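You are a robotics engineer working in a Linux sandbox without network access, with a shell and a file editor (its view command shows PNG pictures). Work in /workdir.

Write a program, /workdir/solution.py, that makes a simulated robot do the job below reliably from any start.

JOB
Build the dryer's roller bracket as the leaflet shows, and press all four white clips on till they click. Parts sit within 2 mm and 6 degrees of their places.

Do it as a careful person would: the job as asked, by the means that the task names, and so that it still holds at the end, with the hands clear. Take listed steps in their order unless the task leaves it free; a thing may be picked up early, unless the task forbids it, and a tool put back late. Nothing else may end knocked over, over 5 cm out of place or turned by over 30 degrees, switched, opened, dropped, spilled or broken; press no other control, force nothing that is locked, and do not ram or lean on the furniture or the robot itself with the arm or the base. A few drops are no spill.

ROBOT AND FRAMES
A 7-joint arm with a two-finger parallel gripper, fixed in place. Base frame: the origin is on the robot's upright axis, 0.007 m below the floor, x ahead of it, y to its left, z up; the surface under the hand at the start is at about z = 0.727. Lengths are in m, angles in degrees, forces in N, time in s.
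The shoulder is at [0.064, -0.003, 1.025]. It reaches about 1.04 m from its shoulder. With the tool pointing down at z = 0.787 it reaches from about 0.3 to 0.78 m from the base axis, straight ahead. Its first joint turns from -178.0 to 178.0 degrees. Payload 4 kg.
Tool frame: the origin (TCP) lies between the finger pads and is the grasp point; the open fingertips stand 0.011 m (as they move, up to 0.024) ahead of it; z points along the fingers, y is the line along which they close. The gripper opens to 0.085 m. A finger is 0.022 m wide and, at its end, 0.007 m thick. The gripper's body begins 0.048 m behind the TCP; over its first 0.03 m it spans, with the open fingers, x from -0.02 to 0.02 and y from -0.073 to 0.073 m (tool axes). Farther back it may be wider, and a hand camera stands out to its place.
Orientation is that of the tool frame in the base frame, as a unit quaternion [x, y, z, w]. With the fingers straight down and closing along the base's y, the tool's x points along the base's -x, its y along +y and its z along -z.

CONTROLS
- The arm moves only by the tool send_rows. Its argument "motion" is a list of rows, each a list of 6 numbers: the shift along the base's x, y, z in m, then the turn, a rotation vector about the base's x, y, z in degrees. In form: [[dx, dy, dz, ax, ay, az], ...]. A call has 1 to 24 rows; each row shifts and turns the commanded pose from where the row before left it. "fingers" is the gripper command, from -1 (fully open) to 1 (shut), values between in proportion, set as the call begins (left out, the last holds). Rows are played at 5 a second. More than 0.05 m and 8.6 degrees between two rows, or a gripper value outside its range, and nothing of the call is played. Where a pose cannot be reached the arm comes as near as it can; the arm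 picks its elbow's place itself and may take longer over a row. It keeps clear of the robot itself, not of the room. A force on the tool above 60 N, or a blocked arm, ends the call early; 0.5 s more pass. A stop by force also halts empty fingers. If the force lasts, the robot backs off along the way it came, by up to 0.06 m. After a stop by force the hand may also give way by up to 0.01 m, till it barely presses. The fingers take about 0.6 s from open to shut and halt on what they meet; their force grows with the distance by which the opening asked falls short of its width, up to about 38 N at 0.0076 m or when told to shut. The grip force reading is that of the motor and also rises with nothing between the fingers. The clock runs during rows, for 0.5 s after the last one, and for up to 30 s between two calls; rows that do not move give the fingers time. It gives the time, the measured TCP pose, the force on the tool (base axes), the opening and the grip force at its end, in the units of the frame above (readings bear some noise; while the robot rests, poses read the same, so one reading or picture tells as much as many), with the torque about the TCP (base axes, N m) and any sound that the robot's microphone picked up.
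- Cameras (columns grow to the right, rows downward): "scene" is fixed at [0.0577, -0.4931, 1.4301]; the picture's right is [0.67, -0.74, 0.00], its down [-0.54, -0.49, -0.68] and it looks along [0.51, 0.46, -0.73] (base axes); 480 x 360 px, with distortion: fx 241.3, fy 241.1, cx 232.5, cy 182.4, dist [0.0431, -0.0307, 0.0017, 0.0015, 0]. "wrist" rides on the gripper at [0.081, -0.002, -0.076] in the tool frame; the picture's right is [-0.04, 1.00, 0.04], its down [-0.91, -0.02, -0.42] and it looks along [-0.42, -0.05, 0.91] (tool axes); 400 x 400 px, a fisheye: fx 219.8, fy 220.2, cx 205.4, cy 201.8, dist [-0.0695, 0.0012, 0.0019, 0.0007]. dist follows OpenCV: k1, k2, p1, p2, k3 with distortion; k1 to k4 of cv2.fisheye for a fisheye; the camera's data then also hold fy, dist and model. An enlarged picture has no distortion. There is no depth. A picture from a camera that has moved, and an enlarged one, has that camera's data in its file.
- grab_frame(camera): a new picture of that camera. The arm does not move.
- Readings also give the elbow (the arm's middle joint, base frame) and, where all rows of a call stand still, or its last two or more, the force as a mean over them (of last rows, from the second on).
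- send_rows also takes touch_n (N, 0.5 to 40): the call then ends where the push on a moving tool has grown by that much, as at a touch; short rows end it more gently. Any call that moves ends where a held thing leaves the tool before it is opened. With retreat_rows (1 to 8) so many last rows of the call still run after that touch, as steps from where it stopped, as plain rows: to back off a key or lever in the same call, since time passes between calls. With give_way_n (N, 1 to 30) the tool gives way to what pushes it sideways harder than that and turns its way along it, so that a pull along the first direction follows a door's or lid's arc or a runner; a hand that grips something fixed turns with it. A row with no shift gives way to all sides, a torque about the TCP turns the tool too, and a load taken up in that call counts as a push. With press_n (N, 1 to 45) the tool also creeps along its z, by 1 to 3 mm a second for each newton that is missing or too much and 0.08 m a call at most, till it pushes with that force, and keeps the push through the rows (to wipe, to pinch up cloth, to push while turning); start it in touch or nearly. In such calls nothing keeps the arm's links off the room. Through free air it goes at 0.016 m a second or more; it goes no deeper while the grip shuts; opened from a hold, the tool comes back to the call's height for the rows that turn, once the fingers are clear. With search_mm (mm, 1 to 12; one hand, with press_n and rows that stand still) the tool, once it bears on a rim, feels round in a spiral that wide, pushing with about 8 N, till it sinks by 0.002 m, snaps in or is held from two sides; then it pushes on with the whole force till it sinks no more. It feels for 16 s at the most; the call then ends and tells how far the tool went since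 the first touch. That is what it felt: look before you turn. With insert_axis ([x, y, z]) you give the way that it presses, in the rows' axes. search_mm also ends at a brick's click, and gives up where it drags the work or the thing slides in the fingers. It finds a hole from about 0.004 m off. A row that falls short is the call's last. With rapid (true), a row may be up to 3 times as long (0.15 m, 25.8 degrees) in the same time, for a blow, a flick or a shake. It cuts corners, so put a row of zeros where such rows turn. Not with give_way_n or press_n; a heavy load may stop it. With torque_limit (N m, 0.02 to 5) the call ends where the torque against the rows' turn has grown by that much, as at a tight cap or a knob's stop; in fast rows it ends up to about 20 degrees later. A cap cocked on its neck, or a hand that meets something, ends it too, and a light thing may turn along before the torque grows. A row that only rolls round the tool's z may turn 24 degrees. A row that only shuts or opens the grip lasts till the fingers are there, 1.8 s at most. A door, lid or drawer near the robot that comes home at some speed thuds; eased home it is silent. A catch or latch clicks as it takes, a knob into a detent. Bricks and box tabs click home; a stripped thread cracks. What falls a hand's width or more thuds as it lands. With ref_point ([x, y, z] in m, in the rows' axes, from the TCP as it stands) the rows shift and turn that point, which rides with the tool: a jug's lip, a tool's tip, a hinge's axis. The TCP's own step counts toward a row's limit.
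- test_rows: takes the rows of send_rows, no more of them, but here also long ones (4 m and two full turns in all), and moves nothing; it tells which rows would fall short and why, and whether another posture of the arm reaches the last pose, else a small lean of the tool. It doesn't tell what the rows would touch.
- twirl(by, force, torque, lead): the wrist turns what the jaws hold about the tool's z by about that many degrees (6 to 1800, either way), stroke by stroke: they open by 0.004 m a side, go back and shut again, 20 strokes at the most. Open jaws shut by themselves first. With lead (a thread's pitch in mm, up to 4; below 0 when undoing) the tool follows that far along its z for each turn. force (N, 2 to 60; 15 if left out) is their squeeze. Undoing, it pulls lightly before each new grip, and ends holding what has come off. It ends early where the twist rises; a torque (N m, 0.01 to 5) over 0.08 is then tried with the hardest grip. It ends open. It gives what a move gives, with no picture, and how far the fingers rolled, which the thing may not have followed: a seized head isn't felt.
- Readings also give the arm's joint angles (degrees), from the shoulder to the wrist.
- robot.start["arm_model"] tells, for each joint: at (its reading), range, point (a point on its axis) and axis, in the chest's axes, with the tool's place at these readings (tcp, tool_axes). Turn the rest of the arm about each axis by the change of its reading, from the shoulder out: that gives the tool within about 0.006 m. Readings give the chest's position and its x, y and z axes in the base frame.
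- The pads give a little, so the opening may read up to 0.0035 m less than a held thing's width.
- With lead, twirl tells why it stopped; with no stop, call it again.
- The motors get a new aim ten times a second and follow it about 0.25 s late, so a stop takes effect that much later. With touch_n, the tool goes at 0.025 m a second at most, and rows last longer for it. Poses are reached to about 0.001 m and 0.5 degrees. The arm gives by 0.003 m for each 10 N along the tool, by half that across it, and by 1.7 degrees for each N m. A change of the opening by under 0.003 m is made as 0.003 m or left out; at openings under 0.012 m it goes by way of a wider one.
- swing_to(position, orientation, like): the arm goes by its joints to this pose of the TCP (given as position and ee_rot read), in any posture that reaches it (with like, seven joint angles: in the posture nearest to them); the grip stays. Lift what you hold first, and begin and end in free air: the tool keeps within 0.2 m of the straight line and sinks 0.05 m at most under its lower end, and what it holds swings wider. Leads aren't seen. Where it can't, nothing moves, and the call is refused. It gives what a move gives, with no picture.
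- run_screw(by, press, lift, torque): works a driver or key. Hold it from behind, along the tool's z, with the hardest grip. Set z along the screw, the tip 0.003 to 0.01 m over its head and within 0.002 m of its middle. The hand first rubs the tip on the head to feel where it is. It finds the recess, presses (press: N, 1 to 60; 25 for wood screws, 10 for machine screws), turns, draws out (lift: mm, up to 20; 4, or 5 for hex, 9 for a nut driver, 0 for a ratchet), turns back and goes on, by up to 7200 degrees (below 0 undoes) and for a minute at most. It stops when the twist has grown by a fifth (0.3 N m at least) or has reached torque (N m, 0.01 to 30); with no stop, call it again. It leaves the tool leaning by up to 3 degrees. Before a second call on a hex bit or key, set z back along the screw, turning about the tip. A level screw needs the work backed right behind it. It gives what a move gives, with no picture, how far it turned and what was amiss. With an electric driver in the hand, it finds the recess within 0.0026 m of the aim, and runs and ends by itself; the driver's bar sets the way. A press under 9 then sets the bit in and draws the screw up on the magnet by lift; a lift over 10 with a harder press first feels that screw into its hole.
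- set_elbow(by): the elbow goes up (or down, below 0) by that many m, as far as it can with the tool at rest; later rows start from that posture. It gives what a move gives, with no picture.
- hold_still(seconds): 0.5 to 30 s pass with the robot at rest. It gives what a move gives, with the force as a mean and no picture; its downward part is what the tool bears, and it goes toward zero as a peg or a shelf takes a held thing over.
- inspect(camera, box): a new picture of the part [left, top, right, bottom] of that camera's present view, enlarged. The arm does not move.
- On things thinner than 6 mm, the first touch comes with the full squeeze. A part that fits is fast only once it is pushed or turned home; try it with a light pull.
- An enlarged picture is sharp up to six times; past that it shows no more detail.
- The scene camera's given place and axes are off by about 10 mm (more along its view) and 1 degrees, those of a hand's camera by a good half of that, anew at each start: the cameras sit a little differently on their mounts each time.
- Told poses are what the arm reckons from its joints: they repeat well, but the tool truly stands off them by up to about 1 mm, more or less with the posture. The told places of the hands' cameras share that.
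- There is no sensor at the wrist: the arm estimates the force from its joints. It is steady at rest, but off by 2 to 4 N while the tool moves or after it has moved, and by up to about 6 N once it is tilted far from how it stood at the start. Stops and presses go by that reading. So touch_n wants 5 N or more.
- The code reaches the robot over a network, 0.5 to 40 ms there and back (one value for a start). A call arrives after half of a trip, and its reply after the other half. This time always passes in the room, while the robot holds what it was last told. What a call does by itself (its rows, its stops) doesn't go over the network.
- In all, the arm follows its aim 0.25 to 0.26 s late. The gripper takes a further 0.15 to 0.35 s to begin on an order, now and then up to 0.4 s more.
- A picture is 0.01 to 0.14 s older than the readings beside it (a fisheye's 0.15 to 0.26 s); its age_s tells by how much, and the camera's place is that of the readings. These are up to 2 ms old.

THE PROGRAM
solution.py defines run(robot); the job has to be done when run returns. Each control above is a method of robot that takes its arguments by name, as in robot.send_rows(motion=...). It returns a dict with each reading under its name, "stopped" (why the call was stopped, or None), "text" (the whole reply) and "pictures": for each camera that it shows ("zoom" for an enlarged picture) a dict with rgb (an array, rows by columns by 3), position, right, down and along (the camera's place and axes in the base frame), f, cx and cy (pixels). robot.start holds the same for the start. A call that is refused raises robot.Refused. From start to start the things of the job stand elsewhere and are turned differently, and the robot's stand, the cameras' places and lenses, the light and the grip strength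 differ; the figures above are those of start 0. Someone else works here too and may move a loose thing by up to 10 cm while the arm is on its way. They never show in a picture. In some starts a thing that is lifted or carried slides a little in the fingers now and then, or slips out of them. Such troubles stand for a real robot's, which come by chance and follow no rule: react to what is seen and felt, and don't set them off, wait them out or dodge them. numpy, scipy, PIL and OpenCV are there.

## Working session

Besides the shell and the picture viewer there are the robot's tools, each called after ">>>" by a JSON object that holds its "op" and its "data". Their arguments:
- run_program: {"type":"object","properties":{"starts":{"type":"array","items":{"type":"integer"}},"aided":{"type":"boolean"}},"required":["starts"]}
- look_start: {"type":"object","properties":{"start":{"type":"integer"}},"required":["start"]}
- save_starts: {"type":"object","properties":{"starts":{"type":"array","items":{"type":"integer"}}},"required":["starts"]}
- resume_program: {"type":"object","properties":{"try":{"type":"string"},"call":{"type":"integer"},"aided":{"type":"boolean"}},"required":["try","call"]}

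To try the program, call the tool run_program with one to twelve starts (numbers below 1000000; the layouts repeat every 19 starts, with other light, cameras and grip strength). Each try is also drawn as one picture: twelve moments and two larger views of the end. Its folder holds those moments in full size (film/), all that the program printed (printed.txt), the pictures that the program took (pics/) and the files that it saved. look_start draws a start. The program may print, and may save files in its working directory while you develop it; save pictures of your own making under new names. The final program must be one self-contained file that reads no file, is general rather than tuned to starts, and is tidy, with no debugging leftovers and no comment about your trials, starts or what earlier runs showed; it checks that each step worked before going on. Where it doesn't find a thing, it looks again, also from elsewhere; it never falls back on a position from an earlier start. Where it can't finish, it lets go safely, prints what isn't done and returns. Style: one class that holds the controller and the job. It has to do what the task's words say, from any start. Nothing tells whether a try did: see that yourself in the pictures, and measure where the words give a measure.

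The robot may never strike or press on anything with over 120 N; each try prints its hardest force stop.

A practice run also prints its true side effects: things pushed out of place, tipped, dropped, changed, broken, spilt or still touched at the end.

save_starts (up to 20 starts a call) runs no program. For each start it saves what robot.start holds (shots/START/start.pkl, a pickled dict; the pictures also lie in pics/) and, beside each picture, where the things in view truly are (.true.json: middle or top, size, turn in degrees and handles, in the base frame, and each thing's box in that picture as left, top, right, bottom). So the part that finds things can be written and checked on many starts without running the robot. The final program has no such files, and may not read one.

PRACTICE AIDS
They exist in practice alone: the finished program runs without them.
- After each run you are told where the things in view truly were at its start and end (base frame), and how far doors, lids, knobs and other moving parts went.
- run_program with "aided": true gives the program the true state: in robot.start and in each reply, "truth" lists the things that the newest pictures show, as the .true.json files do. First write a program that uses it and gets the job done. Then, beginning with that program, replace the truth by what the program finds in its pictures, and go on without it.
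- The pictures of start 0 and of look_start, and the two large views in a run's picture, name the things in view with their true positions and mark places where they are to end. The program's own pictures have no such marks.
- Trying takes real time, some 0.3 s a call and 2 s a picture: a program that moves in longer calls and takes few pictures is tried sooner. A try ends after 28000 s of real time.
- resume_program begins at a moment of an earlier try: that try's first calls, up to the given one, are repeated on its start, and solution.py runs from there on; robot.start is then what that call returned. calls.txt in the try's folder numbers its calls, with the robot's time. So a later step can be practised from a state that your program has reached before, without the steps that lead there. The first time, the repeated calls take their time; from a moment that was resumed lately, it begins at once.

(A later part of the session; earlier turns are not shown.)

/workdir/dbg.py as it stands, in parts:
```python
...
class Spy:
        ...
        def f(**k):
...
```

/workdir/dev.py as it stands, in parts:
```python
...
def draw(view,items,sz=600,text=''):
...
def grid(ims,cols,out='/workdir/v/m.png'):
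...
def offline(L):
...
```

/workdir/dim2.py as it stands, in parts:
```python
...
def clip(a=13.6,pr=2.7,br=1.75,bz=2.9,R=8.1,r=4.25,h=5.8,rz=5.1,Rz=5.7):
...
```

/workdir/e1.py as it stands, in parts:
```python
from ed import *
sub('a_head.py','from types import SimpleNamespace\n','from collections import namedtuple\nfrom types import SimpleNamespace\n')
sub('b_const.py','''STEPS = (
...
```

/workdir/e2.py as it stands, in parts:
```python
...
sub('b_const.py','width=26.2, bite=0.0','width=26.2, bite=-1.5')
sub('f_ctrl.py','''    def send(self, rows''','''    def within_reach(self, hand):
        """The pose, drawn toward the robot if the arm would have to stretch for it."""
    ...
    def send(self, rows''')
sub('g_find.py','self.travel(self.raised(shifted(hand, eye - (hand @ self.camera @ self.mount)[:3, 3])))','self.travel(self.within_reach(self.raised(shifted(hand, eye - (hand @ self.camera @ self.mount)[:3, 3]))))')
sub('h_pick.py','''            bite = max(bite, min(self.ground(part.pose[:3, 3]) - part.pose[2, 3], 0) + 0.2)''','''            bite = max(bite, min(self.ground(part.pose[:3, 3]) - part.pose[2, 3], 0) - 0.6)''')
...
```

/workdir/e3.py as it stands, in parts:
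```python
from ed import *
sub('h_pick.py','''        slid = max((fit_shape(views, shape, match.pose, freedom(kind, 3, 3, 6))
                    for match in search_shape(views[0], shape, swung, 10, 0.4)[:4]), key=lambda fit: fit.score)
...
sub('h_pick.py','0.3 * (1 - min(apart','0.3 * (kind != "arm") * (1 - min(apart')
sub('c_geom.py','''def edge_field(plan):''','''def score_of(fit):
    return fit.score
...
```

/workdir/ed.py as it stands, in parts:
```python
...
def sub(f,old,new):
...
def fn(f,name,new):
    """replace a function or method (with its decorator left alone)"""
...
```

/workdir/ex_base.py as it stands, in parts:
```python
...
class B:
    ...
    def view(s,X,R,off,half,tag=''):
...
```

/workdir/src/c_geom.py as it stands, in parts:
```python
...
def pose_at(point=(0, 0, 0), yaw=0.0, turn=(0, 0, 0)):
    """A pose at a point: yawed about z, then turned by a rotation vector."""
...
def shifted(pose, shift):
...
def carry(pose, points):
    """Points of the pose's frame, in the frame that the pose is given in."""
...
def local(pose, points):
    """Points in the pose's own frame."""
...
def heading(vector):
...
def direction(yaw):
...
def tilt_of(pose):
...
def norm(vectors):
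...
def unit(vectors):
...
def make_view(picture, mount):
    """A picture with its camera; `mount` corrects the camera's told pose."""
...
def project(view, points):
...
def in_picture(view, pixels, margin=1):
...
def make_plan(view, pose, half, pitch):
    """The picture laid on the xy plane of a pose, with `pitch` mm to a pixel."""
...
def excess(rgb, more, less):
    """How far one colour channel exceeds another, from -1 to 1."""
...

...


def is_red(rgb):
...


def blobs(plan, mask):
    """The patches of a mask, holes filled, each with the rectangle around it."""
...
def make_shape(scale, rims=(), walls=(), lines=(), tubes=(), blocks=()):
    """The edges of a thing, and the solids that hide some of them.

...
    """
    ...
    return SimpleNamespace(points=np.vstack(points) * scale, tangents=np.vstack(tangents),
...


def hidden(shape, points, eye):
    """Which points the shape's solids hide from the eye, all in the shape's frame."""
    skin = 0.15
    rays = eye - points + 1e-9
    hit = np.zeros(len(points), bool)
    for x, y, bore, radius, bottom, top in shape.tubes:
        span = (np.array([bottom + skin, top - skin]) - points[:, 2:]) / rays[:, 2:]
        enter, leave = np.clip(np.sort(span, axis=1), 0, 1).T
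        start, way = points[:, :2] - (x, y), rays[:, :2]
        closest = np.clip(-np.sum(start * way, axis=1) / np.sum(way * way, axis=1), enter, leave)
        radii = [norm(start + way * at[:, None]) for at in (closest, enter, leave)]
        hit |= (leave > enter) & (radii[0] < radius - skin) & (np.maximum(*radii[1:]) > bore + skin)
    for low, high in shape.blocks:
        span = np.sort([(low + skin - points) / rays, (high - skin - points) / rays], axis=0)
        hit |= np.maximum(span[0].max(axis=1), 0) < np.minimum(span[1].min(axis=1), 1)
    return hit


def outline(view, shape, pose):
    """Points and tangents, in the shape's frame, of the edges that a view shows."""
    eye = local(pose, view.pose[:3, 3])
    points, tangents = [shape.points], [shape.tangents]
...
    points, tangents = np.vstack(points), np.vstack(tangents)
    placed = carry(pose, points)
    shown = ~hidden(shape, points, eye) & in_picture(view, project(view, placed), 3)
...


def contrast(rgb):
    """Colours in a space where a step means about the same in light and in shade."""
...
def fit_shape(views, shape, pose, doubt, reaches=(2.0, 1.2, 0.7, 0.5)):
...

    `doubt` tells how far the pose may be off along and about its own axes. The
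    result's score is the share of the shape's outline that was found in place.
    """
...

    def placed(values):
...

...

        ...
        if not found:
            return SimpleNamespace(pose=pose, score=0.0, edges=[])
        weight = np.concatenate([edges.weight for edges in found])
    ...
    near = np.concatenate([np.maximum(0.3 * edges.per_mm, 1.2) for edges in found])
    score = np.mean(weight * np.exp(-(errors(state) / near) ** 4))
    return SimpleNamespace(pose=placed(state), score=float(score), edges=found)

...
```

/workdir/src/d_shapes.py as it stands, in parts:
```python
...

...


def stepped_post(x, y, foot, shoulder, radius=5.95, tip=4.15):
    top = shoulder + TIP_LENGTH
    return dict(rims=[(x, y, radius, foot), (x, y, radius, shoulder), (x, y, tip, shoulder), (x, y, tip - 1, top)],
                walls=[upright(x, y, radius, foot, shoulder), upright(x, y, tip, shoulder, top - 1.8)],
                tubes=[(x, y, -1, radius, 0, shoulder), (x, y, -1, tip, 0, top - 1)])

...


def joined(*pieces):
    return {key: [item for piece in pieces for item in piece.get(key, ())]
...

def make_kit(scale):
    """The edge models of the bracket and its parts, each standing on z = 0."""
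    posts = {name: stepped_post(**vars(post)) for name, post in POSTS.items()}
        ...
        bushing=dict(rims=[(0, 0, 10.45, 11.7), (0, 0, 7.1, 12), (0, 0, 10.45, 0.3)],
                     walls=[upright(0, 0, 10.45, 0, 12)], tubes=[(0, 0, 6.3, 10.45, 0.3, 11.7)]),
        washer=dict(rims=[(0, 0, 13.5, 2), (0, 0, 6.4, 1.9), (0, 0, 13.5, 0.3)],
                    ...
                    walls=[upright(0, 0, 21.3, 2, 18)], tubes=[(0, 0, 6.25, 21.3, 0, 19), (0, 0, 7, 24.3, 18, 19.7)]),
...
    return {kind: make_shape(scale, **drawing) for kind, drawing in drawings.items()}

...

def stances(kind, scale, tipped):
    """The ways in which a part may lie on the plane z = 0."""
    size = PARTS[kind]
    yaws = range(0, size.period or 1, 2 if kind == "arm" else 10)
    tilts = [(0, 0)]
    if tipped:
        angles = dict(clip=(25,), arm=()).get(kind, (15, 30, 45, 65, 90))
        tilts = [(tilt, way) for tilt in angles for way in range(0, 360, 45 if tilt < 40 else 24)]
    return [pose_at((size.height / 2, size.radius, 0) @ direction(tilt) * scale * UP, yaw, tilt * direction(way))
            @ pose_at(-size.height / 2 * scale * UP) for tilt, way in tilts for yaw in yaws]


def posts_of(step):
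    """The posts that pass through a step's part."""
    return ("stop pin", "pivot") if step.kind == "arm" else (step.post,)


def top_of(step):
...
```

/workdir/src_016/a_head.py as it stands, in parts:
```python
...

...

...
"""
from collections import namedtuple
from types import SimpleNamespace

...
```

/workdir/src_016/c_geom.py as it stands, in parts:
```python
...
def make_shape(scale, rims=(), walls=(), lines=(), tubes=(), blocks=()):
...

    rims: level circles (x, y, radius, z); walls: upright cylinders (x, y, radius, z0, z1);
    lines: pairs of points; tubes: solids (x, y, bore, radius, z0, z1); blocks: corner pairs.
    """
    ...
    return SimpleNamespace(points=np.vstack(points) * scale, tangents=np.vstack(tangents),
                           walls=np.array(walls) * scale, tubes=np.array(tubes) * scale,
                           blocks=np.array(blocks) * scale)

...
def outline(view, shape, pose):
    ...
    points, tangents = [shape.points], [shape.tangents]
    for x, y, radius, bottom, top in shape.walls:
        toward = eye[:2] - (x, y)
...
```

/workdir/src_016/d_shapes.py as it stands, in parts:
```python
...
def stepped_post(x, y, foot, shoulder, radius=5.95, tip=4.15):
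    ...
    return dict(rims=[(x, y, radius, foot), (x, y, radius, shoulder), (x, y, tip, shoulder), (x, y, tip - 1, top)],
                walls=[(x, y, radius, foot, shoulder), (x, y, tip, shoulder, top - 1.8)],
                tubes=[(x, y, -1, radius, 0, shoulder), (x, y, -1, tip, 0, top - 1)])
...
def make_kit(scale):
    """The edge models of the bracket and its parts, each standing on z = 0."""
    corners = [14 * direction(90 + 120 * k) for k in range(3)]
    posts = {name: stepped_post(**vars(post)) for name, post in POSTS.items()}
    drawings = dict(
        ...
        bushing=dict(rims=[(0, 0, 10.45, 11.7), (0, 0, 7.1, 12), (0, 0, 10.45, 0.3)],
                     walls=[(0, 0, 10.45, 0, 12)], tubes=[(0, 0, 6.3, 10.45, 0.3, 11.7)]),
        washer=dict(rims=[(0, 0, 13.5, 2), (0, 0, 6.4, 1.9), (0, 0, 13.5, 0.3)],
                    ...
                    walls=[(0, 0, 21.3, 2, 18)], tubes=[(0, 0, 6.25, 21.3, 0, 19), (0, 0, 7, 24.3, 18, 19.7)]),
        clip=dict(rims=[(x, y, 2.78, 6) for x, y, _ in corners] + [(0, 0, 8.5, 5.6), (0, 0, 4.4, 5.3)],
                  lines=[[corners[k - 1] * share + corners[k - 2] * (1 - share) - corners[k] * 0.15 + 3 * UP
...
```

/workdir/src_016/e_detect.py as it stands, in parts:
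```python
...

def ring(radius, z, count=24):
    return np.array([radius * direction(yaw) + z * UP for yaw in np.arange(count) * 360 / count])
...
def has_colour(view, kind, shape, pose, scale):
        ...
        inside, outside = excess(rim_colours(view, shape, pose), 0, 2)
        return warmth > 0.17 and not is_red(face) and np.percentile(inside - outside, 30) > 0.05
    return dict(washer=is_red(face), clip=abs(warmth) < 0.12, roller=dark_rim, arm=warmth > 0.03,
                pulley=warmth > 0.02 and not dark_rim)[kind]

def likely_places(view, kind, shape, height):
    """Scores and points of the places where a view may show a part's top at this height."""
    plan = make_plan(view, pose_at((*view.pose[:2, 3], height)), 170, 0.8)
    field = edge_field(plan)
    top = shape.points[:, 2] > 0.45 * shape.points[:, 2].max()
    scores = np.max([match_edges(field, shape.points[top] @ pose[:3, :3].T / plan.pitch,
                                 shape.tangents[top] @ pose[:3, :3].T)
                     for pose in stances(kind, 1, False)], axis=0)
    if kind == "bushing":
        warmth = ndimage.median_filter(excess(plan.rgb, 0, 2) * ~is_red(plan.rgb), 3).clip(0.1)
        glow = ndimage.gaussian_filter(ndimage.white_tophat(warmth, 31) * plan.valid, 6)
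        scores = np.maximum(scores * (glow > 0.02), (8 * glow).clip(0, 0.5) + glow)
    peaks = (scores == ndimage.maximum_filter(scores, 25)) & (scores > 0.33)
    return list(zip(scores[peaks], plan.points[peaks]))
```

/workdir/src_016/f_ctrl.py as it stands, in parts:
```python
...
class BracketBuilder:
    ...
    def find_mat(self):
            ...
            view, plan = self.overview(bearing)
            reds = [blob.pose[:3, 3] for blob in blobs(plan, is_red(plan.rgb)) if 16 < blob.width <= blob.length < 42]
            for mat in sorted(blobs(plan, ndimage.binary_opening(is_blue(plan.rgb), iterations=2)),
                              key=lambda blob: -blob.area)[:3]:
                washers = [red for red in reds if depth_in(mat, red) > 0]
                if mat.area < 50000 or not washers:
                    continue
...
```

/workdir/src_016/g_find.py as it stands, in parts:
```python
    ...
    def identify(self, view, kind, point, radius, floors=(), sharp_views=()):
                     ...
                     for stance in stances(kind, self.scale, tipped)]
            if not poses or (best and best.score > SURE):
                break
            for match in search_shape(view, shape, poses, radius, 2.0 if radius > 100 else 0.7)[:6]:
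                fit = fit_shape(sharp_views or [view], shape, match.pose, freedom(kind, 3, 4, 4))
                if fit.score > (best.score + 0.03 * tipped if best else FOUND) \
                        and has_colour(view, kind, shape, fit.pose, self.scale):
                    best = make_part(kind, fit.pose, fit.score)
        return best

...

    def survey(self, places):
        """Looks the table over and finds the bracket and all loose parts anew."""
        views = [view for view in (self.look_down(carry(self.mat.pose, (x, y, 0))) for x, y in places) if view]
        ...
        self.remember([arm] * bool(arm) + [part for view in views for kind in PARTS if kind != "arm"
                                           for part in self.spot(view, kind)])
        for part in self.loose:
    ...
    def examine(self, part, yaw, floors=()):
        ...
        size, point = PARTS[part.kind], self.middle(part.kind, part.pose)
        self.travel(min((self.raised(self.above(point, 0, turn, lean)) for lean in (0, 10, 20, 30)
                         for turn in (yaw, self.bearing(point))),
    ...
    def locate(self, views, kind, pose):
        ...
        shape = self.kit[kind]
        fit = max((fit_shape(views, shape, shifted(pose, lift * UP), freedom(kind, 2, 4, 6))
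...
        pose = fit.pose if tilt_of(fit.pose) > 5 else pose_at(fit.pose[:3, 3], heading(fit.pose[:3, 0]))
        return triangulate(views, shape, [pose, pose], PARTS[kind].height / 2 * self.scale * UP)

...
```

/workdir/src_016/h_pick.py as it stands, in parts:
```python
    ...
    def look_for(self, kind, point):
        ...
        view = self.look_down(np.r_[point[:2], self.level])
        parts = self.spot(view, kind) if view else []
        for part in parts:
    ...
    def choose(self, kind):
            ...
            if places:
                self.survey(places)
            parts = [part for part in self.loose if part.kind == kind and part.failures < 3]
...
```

View /workdir/v/m.png

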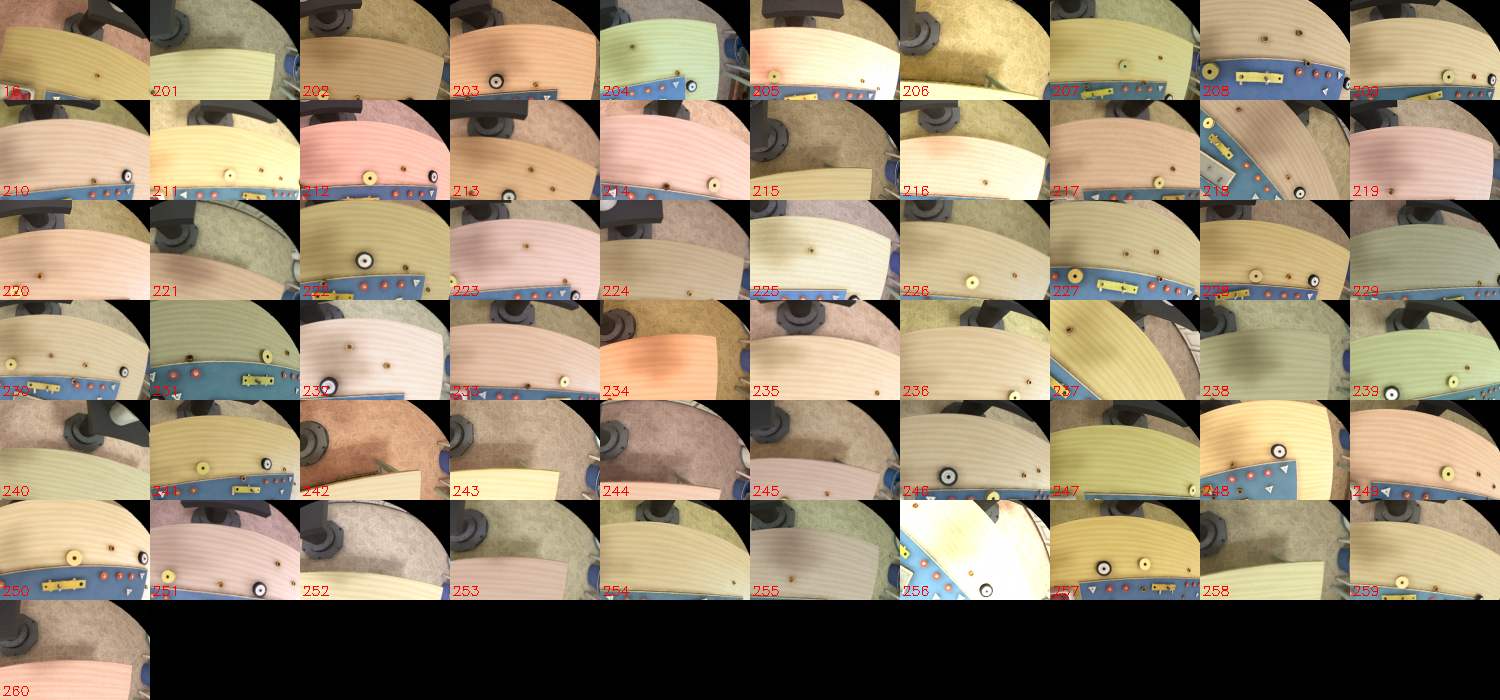

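```bash
cd /workdir && cat > e4.py <<'EOF'
from ed import *
fn('c_geom.py','is_red','''def redness(rgb):
    return excess(rgb, 0, 1) - 0.35 * np.maximum(excess(rgb, 1, 2), 0)


def is_red(rgb):
    return redness(rgb) > 0.17
''')
sub('c_geom.py','''    rims: level circles (x, y, radius, z); walls: upright cylinders (x, y, radius, z0, z1);
    lines: pairs of points; tubes: solids (x, y, bore, radius, z0, z1); blocks: corner pairs.''','''    rims: level circles (x, y, radius, z); walls: cylinders (start, end, radius); lines: pairs
    of points; tubes: upright solids (x, y, bore, radius, z0, z1); blocks: corner pairs.''')
sub('c_geom.py','''walls=np.array(walls) * scale, tubes=np.array(tubes) * scale,
                           blocks=np.array(blocks) * scale)''','''walls=[[np.multiply(item, scale) for item in wall] for wall in walls],
                           tubes=np.array(tubes) * scale, blocks=np.array(blocks) * scale)''')
s=open('src/c_geom.py').read(); a=s.index('    for x, y, radius, bottom, top in shape.walls:'); b=s.index('    points, tangents = np.vstack(points), np.vstack(tangents)\n    placed')
s=s[:a]+'''    for start, end, radius in shape.walls:
        axis = unit(end - start)
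        sideways = np.cross(axis, eye - start)
        if norm(sideways) > radius + 0.2 * abs((eye - start) @ axis):
            share = radius / norm(sideways)
            line = np.linspace(start, end, int(np.sqrt(norm(end - start)) * 3) + 2)[1:-1]
            for side in (-1, 1):
                spoke = share * np.cross(unit(sideways), axis) + side * np.sqrt(1 - share ** 2) * unit(sideways)
                points.append(line + radius * spoke)
                tangents.append(np.tile((end - start) / len(line), (len(line), 1)))
'''+s[b:]
open('src/c_geom.py','w').write(s)
import re
s=open('src/d_shapes.py').read()
s=s.replace('walls=[(x, y, radius, foot, shoulder), (x, y, tip,','walls=[upright(x, y, radius, foot, shoulder), upright(x, y, tip,').replace('walls=[(0, 0,','walls=[upright(0, 0,')
s=s.replace('def stepped_post(','''def upright(x, y, radius, bottom, top):
    return (x, y, bottom), (x, y, top), radius


def stepped_post(''')
a=s.index('        clip=dict('); b=s.index('    return {kind: make_shape')
s=s[:a]+'        clip=clip_drawing())\n'+s[b:]
s=s.replace('    corners = [14 * direction(90 + 120 * k) for k in range(3)]\n','')
s=s.replace('def joined(','''def clip_drawing(R=14, v=2.78, top=6, hub=8.5, ht=5.6, bore=4.4, bt=5.3, rod=2.1):
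    """A hub in a triangle of rods, with a knob at each corner."""
    corners = [R * direction(90 + 120 * k) + 3 * UP for k in range(3)]
    rods = [np.linspace(corners[k - 1], corners[k], 9)[1:-1] for k in range(3)]
    return dict(rims=[(x, y, v, z) for x, y, _ in corners for z in (6 - top, top)]
                + [(0, 0, hub, 6 - ht), (0, 0, hub, ht), (0, 0, bore, bt)],
                walls=[(rod_[0], rod_[-1], rod) for rod_ in rods] + [upright(x, y, v, 0, 6) for x, y, _ in corners],
                tubes=[(0, 0, bore, hub, 6 - bt, bt)] + [(x, y, -1, v, 6 - top, top) for x, y, _ in corners]
                + [(x, y, -1, rod, 1.4, 4.6) for x, y, _ in np.vstack(rods)])


def joined(''')
open('src/d_shapes.py','w').write(s)
EOF
cp -r src src_016; python3 e4.py && cat > t_clip.py <<'EOF'
from dev import *
from scipy.optimize import minimize
D=[]
for r in sorted(glob.glob('runs/014_*'))+['runs/016_start12','runs/016_start18']:
    L=pickle.load(open(r+'/log.pkl','rb')); d=L['log']; n=0
    for i,e in enumerate(d[:-1]):
        if e['fits'] and d[i+1]['fits'] and e['fits'][0][0]=='clip' and e['fits'][0][2]==d[i+1]['fits'][0][2] and e['fits'][0][2].startswith('hover') and float(e['fits'][0][2].split()[1])>.6 and n<2:
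            D.append(([make_view(x['pic'],L['mount']) for x in (e,d[i+1])],e['fits'][0][1],L['scale'])); n+=1
P=dict(R=14, v=2.78, top=6, hub=8.5, ht=5.6, bore=4.4, bt=5.3, rod=2.1)
def ev(P): return [fit_shape(v,make_shape(s,**clip_drawing(**P)),p,freedom('clip',2,2,2),(.8,.5)) for v,p,s in D]
def sc(P): return np.mean([f.score for f in ev(P)])
best=sc(P); print(len(D),best)
for st in (.25,.12):
  for k in P:
    for sg in (1,-1):
        while True:
            Q=dict(P); Q[k]=round(Q[k]+sg*st,2); x=sc(Q)
            if x>best+.001: best,P=x,Q
            else: break
  print(best,P)
F=ev(P); grid([draw(v[j],[(make_shape(s,**clip_drawing(**P)),f.pose)],380,f'{f.score:.2f}') for (v,p,s),f in list(zip(D,F))[::3] for j in (1,)],4)
EOF
time python3 t_clip.py
```

```text
12 0.7371488832534534
0.7658648595102627 {'R': 14.25, 'v': 2.78, 'top': 6, 'hub': 8.5, 'ht': 5.6, 'bore': 4.4, 'bt': 5.3, 'rod': 2.1}
0.7854315081571891 {'R': 14.13, 'v': 2.78, 'top': 6, 'hub': 8.38, 'ht': 5.6, 'bore': 4.28, 'bt': 5.3, 'rod': 2.22}
real	0m9.697s
user	0m9.172s
sys	0m0.593s
```

View /workdir/v/m.png

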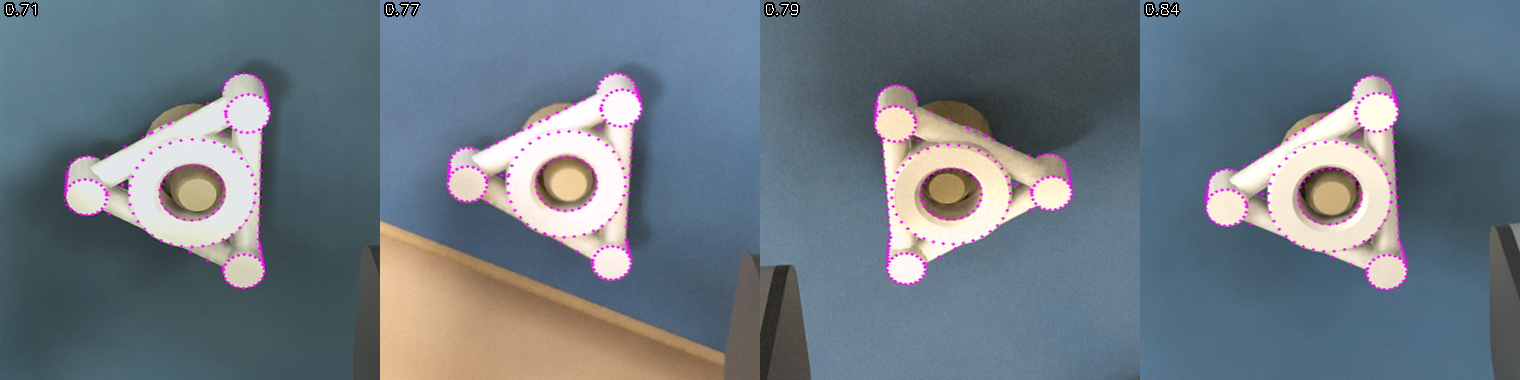

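```bash
cd /workdir && cat > e5.py <<'EOF'
from ed import *
fn('d_shapes.py','clip_drawing','''def clip_drawing():
    """A hub in a triangle of rods, with a knob at each corner."""
    knobs = [14.1 * direction(90 + 120 * k) + 3 * UP for k in range(3)]
    rods = [np.linspace(knobs[k - 1], knobs[k], 9)[1:-1] for k in range(3)]
    return dict(rims=[(x, y, 2.8, z) for x, y, _ in knobs for z in (0, 6)]
                + [(0, 0, 8.4, 0.4), (0, 0, 8.4, 5.6), (0, 0, 4.3, 5.3)],
                walls=[(rod[0], rod[-1], 2.2) for rod in rods] + [upright(x, y, 2.8, 0, 6) for x, y, _ in knobs],
                tubes=[(0, 0, 4.3, 8.4, 0.7, 5.3)] + [(x, y, -1, 2.8, 0, 6) for x, y, _ in knobs]
                + [(x, y, -1, 2.2, 1.4, 4.6) for x, y, _ in np.vstack(rods)])
''')
fn('c_geom.py','hidden','''def hidden(shape, points, eye):
    """Which points the shape's solids hide from the eye, all in the shape's frame."""
    skin = 0.15
    rays = eye - points + 1e-9
    x, y, bore, radius, bottom, top = shape.tubes.reshape(-1, 6).T[..., None]
    enter, leave = np.clip(np.sort((np.array([bottom + skin, top - skin]) - points[:, 2]) / rays[:, 2], axis=0), 0, 1)
    start, way = points[:, :2] - np.dstack([x, y]), rays[:, :2]
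    closest = np.clip(-np.sum(start * way, axis=-1) / np.sum(way * way, axis=-1), enter, leave)
    radii = [norm(start + way * at[..., None]) for at in (closest, enter, leave)]
    hit = np.any((leave > enter) & (radii[0] < radius - skin) & (np.maximum(*radii[1:]) > bore + skin), axis=0)
    for low, high in shape.blocks:
        span = np.sort([(low + skin - points) / rays, (high - skin - points) / rays], axis=0)
        hit |= np.maximum(span[0].max(axis=1), 0) < np.minimum(span[1].min(axis=1), 1)
    return hit
''')
fn('d_shapes.py','stances','''def stances(kind, scale, tipped):
    """The ways in which a part may lie on the plane z = 0."""
    size = PARTS[kind]
    if not tipped:
        return [pose_at(yaw=yaw) for yaw in range(0, size.period or 1, 2 if kind == "arm" else 10)]
    if kind == "arm":
        turns = [(way, tilt, 0) for tilt in (-110, -45, 45, 110) for way in range(0, 360, 3)]
    elif kind == "clip":
        turns = [(way, tilt, yaw) for tilt in (25, 45, 65, 90) for way in range(0, 360, 15)
                 for yaw in range(0, 120, 30 if tilt < 60 else 120)]
    else:
        turns = [(way, tilt, 0) for tilt in (15, 30, 45, 65, 90) for way in range(0, 360, 45 if tilt < 40 else 20)]
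    poses = [pose_at(yaw=way) @ pose_at(yaw=yaw, turn=(tilt, 0, 0)) for way, tilt, yaw in turns]
    points = make_kit(scale)[kind].points
    return [shifted(pose, -np.r_[pose[:2, 2] * size.height / 2 * scale, (points @ pose[2, :3]).min()])
            for pose in poses]
''')
sub('d_shapes.py','def make_kit(scale):','@cache\ndef make_kit(scale):')
sub('d_shapes.py','def stances(','@cache\ndef stances(')
sub('a_head.py','from types','from functools import cache\nfrom types')
sub('e_detect.py','''    eye = local(pose, view.pose[:3, 3])
    face, inner = (colour_at(view, carry(pose, ring(radius, size.height * (eye[2] > 0)) * scale))
                   for radius in (size.face, 15))
''','''    height = (3.5 if kind == "arm" else size.height) * np.clip(0.5 + unit(local(pose, view.pose[:3, 3]))[2], 0, 1)
    face, inner = (colour_at(view, carry(pose, ring(radius, height) * scale)) for radius in (size.face, 15))
''')
sub('e_detect.py','warmth > 0.17 and not is_red(face) and','warmth > 0.12 and redness(face) < 0.28 and')
sub('e_detect.py','clip=abs(warmth) < 0.12','clip=-0.12 < warmth < 0.2')
sub('e_detect.py','washer=is_red(face)','washer=redness(face) > 0.14')
fn('e_detect.py','likely_places','''def likely_places(view, kind, shape, poses, height):
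    """Scores and points of the places where a view may show a part, turned like one of `poses`, at this height."""
    spot = np.r_[view.pose[:2, 3], height]
    plan = make_plan(view, pose_at(spot), 170, 0.8)
    field, scores = edge_field(plan), 0
    for pose in poses:
        points, tangents = outline(view, shape, shifted(pose, spot))
        if len(points) > 8:
            scores = np.maximum(scores, match_edges(field, carry(pose, points) / plan.pitch, tangents @ pose[:3, :3].T))
    if kind == "bushing":
        warmth = ndimage.median_filter(excess(plan.rgb, 0, 2) * (redness(plan.rgb) < 0.22), 3).clip(0.1)
        glow = ndimage.gaussian_filter(ndimage.white_tophat(warmth, 31) * plan.valid, 6)
        scores = np.maximum(scores * (glow > 0.02), (8 * glow).clip(0, 0.5) + glow)
    peaks = (scores == ndimage.maximum_filter(scores, 25)) & (scores > 0.33)
    return list(zip(scores[peaks], plan.points[peaks]))
''')
fn('g_find.py','spot','''    def spot(self, view, kind, any_stance=False):
        """The parts of a kind in a view from above."""
        if kind == "arm":
            return [part for part in [self.identify(view, kind, view.pose[:3, 3], 130)] if part]
        size, places, found = PARTS[kind], [], []
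        poses = stances(kind, self.scale, False) + stances(kind, self.scale, True) * any_stance
        for floor in (size.peg, -MAT_THICKNESS) + (PLATE_HEIGHT, POSTS["stud"].shoulder) * any_stance:
            places += likely_places(view, kind, self.kit[kind], poses, self.level + (floor + size.height) * self.scale)
            poses = stances(kind, self.scale, False)
        places = [point for _, point in sorted(places, key=lambda place: -place[0])]
        for index, point in enumerate(places):
            if all(norm((point - other)[:2]) > 12 for other in places[:index]) and not self.scenery(point) \\
                    and in_picture(view, project(view, point + ring(0.7 * size.radius, 0))).all() and len(found) < 8:
                found.append(self.identify(view, kind, point, 12))
        return [part for part in found if part]
''')
sub('g_find.py','''                fit = fit_shape(sharp_views or [view], shape, match.pose, freedom(kind, 3, 4, 4))
''','''                fit = fit_part(sharp_views or [view], kind, shape, match.pose)
''')
sub('g_find.py','''        fit = max((fit_shape(views, shape, shifted(pose, lift * UP), freedom(kind, 2, 4, 6))
                   for lift in (0, -3, 3)), key=score_of)
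        pose = fit.pose if tilt_of(fit.pose) > 5 else pose_at(fit.pose[:3, 3], heading(fit.pose[:3, 0]))
''','''        pose = max((fit_part(views, kind, shape, shifted(pose, lift * UP)) for lift in (0, -3, 3, -7, 7)),
                   key=score_of).pose
        if tilt_of(pose) < (1.5 if kind == "arm" else 5):
            pose = pose_at(pose[:3, 3], heading(pose[:3, 0]))
''')
sub('g_find.py','self.raised(self.above(point, 0, turn, lean))','self.raised(self.above(point, 3.2 * size.radius, turn, lean))')
sub('g_find.py','''            if not poses or (best and best.score > SURE):
                break
''','''            if tipped and best and best.score > SURE:
                break
''')
sub('e_detect.py','''def ring(radius''','''def fit_part(views, kind, shape, pose):
    """Fits a part that lies in any way near a pose."""
    fits = [fit_shape(views, shape, pose, freedom(kind, 3, 4, 5))]
    if kind == "arm" and fits[0].score < SURE:
        fits += [fit_shape(views, shape, pose @ pose_at(rise * UP, turn=(roll, 0, 0)), freedom(kind, 6, 15, 10),
                           (6, 4, 3, 2, 1.2, 0.7, 0.5)) for rise in (0, 12) for roll in (0, -18, 18)]
    return max(fits, key=score_of)


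def ring(radius''')
sub('h_pick.py','parts = self.spot(view, kind) if view else []','parts = self.spot(view, kind, any_stance=True) if view else []')
sub('h_pick.py','                self.survey(places)','                self.survey(places, kind)')
sub('g_find.py','''    def survey(self, places):
        """Looks the table over and finds the bracket and all loose parts anew."""''','''    def survey(self, places, missing=None):
        """Looks the table over and finds the bracket and all loose parts anew, hardest those of a missing kind."""''')
sub('g_find.py','for part in self.spot(view, kind)])','for part in self.spot(view, kind, kind == missing)])')
sub('f_ctrl.py','''            reds = [blob.pose[:3, 3] for blob in blobs(plan, is_red(plan.rgb)) if 16 < blob.width <= blob.length < 42]
''','')
sub('f_ctrl.py','''                washers = [red for red in reds if depth_in(mat, red) > 0]
''','''                reds = blobs(plan, is_red(plan.rgb) & (depth_in(mat, plan.points) > 6))
                washers = [red.pose[:3, 3] for red in reds if 16 < red.width <= red.length < 42]
''')
EOF
python3 e5.py && cat >> dev.py <<'EOF'
def load(r,call=None):
    L=pickle.load(open(glob.glob('/workdir/runs/'+r)[0]+'/log.pkl','rb')); b=offline(L); b.done=[]; b.loose=[]; b.held=None
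    if call:
        vars(b).update(L['states'][max(c for c in L['states'] if c<=call)])
        if isinstance(b.done,int): b.done=STEPS[:b.done]
    return L,b,lambda i:make_view(L['log'][i]['pic'],L['mount'])
EOF
cat > t_tip.py <<'EOF'
from dev import *
ims=[]
for r,k,ix in (('016_start14','bushing',(44,45,46)),('016_start12','clip',(188,189,191,194)),('016_start15','arm',(52,)),('016_start16','arm',(52,)),('016_start17','arm',(61,))):
  for i in ix:
    L,b,V=load(r); L,b,V=load(r,L['log'][i]['call']); v=V(i); t=time.time()
    ps=b.spot(v,k,True) if i not in(44,46) else [p for p in [b.identify(v,k,v.pose[:3,3],20)] if p]
    print(r,i,'%.1fs'%(time.time()-t),[(round(p.score,2),np.round(b.middle(k,p.pose)).tolist(),round(tilt_of(p.pose))) for p in ps],'T',[(t['centre'],t['tilt']) for t in L['log'][i]['truth'] if k in t['name'] and (t['tilt'] or k=='arm')])
    ims.append(draw(v,[(b.kit[k],p.pose) for p in ps],310,str(i)))
grid(ims,5)
EOF
python3 t_tip.py
```

```text
016_start14 44 0.2s [(0.67, [597.0, 115.0, 734.0], 87)] T [([0.598, 0.116, 0.732], 90)]
016_start14 45 2.1s [(0.7, [680.0, 256.0, 745.0], 1), (0.71, [719.0, 31.0, 746.0], 1), (0.64, [597.0, 116.0, 731.0], 92)] T [([0.598, 0.116, 0.732], 90)]
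016_start14 46 0.2s [] T [([0.598, 0.116, 0.732], 90)]
016_start12 188 21.5s [(0.54, [586.0, 388.0, 735.0], 92), (0.53, [585.0, 378.0, 735.0], 88), (0.56, [581.0, 344.0, 735.0], 92), (0.59, [578.0, 319.0, 735.0], 92), (0.57, [608.0, 412.0, 754.0], 90), (0.64, [572.0, 285.0, 754.0], 91), (0.58, [652.0, 407.0, 747.0], 90), (0.58, [650.0, 407.0, 747.0], 91)] T [([0.619, -0.151, 0.75], 90), ([0.738, 0.033, 0.776], 180)]
016_start12 189 22.2s [(0.61, [583.0, 372.0, 735.0], 88), (0.59, [586.0, 397.0, 743.0], 89), (0.62, [548.0, 72.0, 742.0], 92), (0.61, [553.0, 111.0, 743.0], 92), (0.57, [557.0, 141.0, 735.0], 92), (0.61, [553.0, 109.0, 735.0], 92), (0.56, [559.0, 163.0, 735.0], 92)] T [([0.619, -0.151, 0.75], 90), ([0.738, 0.033, 0.776], 180)]
016_start12 191 22.5s [(0.61, [538.0, -28.0, 735.0], 88), (0.59, [533.0, -65.0, 743.0], 88), (0.62, [505.0, -310.0, 743.0], 88), (0.63, [505.0, -311.0, 743.0], 92)] T [([0.619, -0.151, 0.75], 90), ([0.738, 0.033, 0.776], 180)]
016_start12 194 22.5s [(0.63, [714.0, -171.0, 767.0], 90), (0.63, [729.0, -173.0, 774.0], 91)] T [([0.619, -0.151, 0.75], 90), ([0.738, 0.033, 0.776], 180)]
016_start15 52 9.3s [(0.68, [606.0, 54.0, 772.0], 17)] T [([0.594, 0.065, 0.77], 17)]
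016_start16 52 2.6s [(0.77, [739.0, 65.0, 776.0], 10)] T [([0.752, 0.074, 0.776], 10)]
016_start17 61 8.8s [(0.63, [623.0, 87.0, 763.0], 5)] T [([0.633, 0.092, 0.77], 15)]
```

View /workdir/v/m.png

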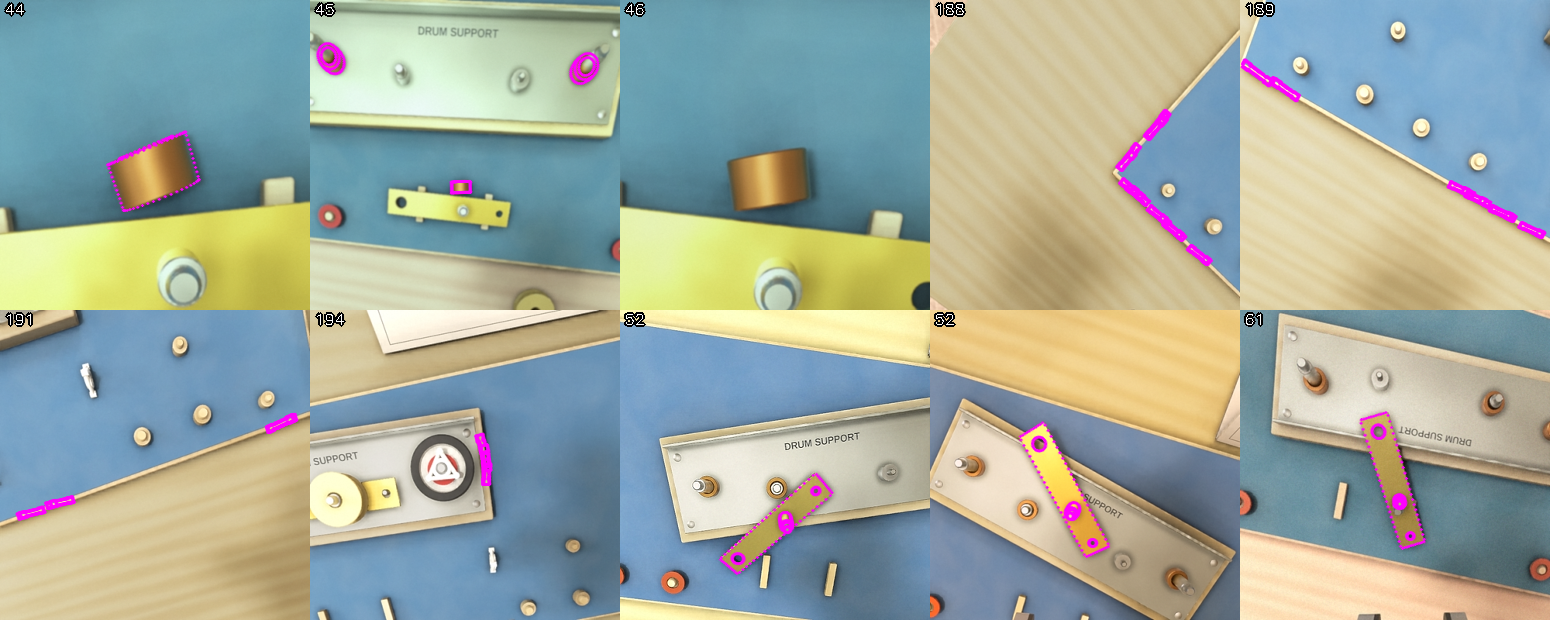

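```bash
cd /workdir && cat > e6.py <<'EOF'
from ed import *
sub('c_geom.py','''    score = np.mean(weight * np.exp(-(errors(state) / near) ** 4))
    return SimpleNamespace(pose=placed(state), score=float(score), edges=found)''','''    hits, across = weight * np.exp(-(errors(state) / near) ** 4), np.vstack([edges.across for edges in found])
    weakest = min(np.average(hits, weights=(across @ direction(yaw)[:2]) ** 4 + 1e-9) for yaw in range(0, 180, 15))
    return SimpleNamespace(pose=placed(state), score=float(hits.mean()), weakest=float(weakest), edges=found)''')
sub('c_geom.py','score=0.0, edges=[])','score=0.0, weakest=0.0, edges=[])')
sub('c_geom.py','''    `doubt` tells how far the pose may be off along and about its own axes. The
    result's score is the share of the shape's outline that was found in place.''','''    `doubt` tells how far the pose may be off along and about its own axes. The result's
    score is the share of the shape's outline that was found in place; `weakest` is that
    share among the edges of the direction that fared worst.''')
fn('e_detect.py','likely_places','''def likely_places(view, kind, shape, height):
    """Scores and points of the places where a view may show a level part's top at this height."""
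    plan = make_plan(view, pose_at((*view.pose[:2, 3], height)), 170, 0.8)
    field = edge_field(plan)
    points, tangents = outline(view, shape, pose_at(plan.points[plan.valid].mean(axis=0) - 1000 * UP))
    scores = np.max([match_edges(field, carry(pose, points) / plan.pitch, carry(pose, tangents))
                     for pose in stances(kind, 1, False)], axis=0)
    if kind == "bushing":
        warmth = ndimage.median_filter(excess(plan.rgb, 0, 2) * (redness(plan.rgb) < 0.22), 3).clip(0.1)
        glow = ndimage.gaussian_filter(ndimage.white_tophat(warmth, 31) * plan.valid, 6)
        scores = np.maximum(scores * (glow > 0.02), (8 * glow).clip(0, 0.5) + glow)
    peaks = (scores == ndimage.maximum_filter(scores, 25)) & (scores > 0.33)
    return list(zip(scores[peaks], plan.points[peaks]))


def lumps(view, radius, height):
    """The places where a view shows anything of about this size, the plainest first."""
    plan = make_plan(view, pose_at((*view.pose[:2, 3], height)), 170, radius / 8)
    image = contrast(plan.rgb)
    xx, xy, yy = (20 * ndimage.gaussian_filter(image - image.mean(axis=(0, 1)), (4.5, 4.5, 0), order=(k, 2 - k, 0))
                  for k in range(3))
    strength = np.sum(xx * yy - xy ** 2, axis=2) * plan.valid
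    peaks = (strength == ndimage.maximum_filter(strength, 13)) & (strength > 6)
    return list(plan.points[peaks][np.argsort(-strength[peaks])[:14]])
''')
fn('g_find.py','spot','''    def spot(self, view, kind, any_stance=False):
        """The parts of a kind in a view from above."""
        if kind == "arm":
            return [part for part in [self.identify(view, kind, view.pose[:3, 3], 130)] if part]
        size, places, found = PARTS[kind], [], []
        for floor in (size.peg, -MAT_THICKNESS) + (POSTS["pivot"].shoulder, POSTS["stud"].shoulder) * any_stance:
            places += likely_places(view, kind, self.kit[kind], self.level + (floor + size.height) * self.scale)
        places = [point for _, point in sorted(places, key=lambda place: -place[0])]
        if any_stance:
            places += lumps(view, size.radius, self.level + size.radius)
        for index, point in enumerate(places):
            if all(norm((point - other)[:2]) > 10 for other in places[:index]) and not self.scenery(point) \\
                    and in_picture(view, project(view, point + ring(0.7 * size.radius, 0))).all():
                found.append(self.identify(view, kind, point, 12))
        return [part for part in found if part]
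''')
sub('g_find.py','else 0.7)[:6]:','else 0.7)[:6 + 6 * tipped]:')
sub('g_find.py','''                if fit.score > (best.score + 0.03 * tipped if best else FOUND) \\
''','''                if fit.score > (best.score + 0.03 * tipped if best else FOUND) and fit.weakest > 0.3 \\
''')
sub('g_find.py','make_part(kind, fit.pose, fit.score)','make_part(kind, fit.pose, fit.score)\n                    best.weakest = fit.weakest  # DEBUG')
sub('d_shapes.py','45 if tilt < 40 else 20','45 if tilt < 40 else 12')
EOF
python3 e6.py; sed -i 's/(round(p.score,2),/(round(p.score,2),round(p.weakest,2),/; s/,.T.,\[(t.*$/)/' t_tip.py; python3 t_tip.py
```

```text
016_start14 44 0.3s [(0.67, 0.47, [597.0, 115.0, 733.0], 87)]
016_start14 45 6.2s [(0.7, 0.56, [680.0, 256.0, 745.0], 1), (0.7, 0.56, [680.0, 256.0, 746.0], 1), (0.71, 0.51, [719.0, 31.0, 746.0], 1), (0.69, 0.51, [719.0, 31.0, 747.0], 1), (0.72, 0.66, [597.0, 115.0, 732.0], 89), (0.63, 0.44, [587.0, 69.0, 731.0], 91)]
016_start14 46 0.3s [(0.66, 0.47, [597.0, 115.0, 733.0], 88)]
016_start12 188 19.6s []
016_start12 189 24.4s []
016_start12 191 20.2s [(0.54, 0.41, [617.0, -151.0, 754.0], 90)]
016_start12 194 31.3s [(0.49, 0.43, [723.0, -132.0, 802.0], 0), (0.49, 0.44, [723.0, -132.0, 802.0], 0), (0.63, 0.38, [621.0, -151.0, 754.0], 93)]
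016_start15 52 9.9s [(0.68, 0.59, [606.0, 54.0, 772.0], 17)]
016_start16 52 2.6s [(0.77, 0.69, [739.0, 65.0, 776.0], 10)]
016_start17 61 9.2s [(0.63, 0.57, [623.0, 87.0, 763.0], 5)]
```

```bash
cd /workdir && ls runs/016_start17/film | head -20 | tr '\n' ' '; python3 - <<'EOF'
import cv2,glob,numpy as np
fs=sorted(glob.glob('runs/016_start17/film/*'))
print(cv2.imread(fs[0]).shape,cv2.imread(fs[-1]).shape)
ims=[cv2.resize(cv2.imread(f),(520,390)) for f in (fs[3],fs[5],fs[6])]
cv2.imwrite('v/m.png',np.hstack(ims))
EOF
```

```text
00_0s.png 01_35s.png 02_59s.png 03_81s.png 04_142s.png 05_180s.png 06_217s.png 07_270s.png 08_334s.png 09_420s.png 10_542s.png 11_649s.png (400, 640, 3) (400, 640, 3)
```

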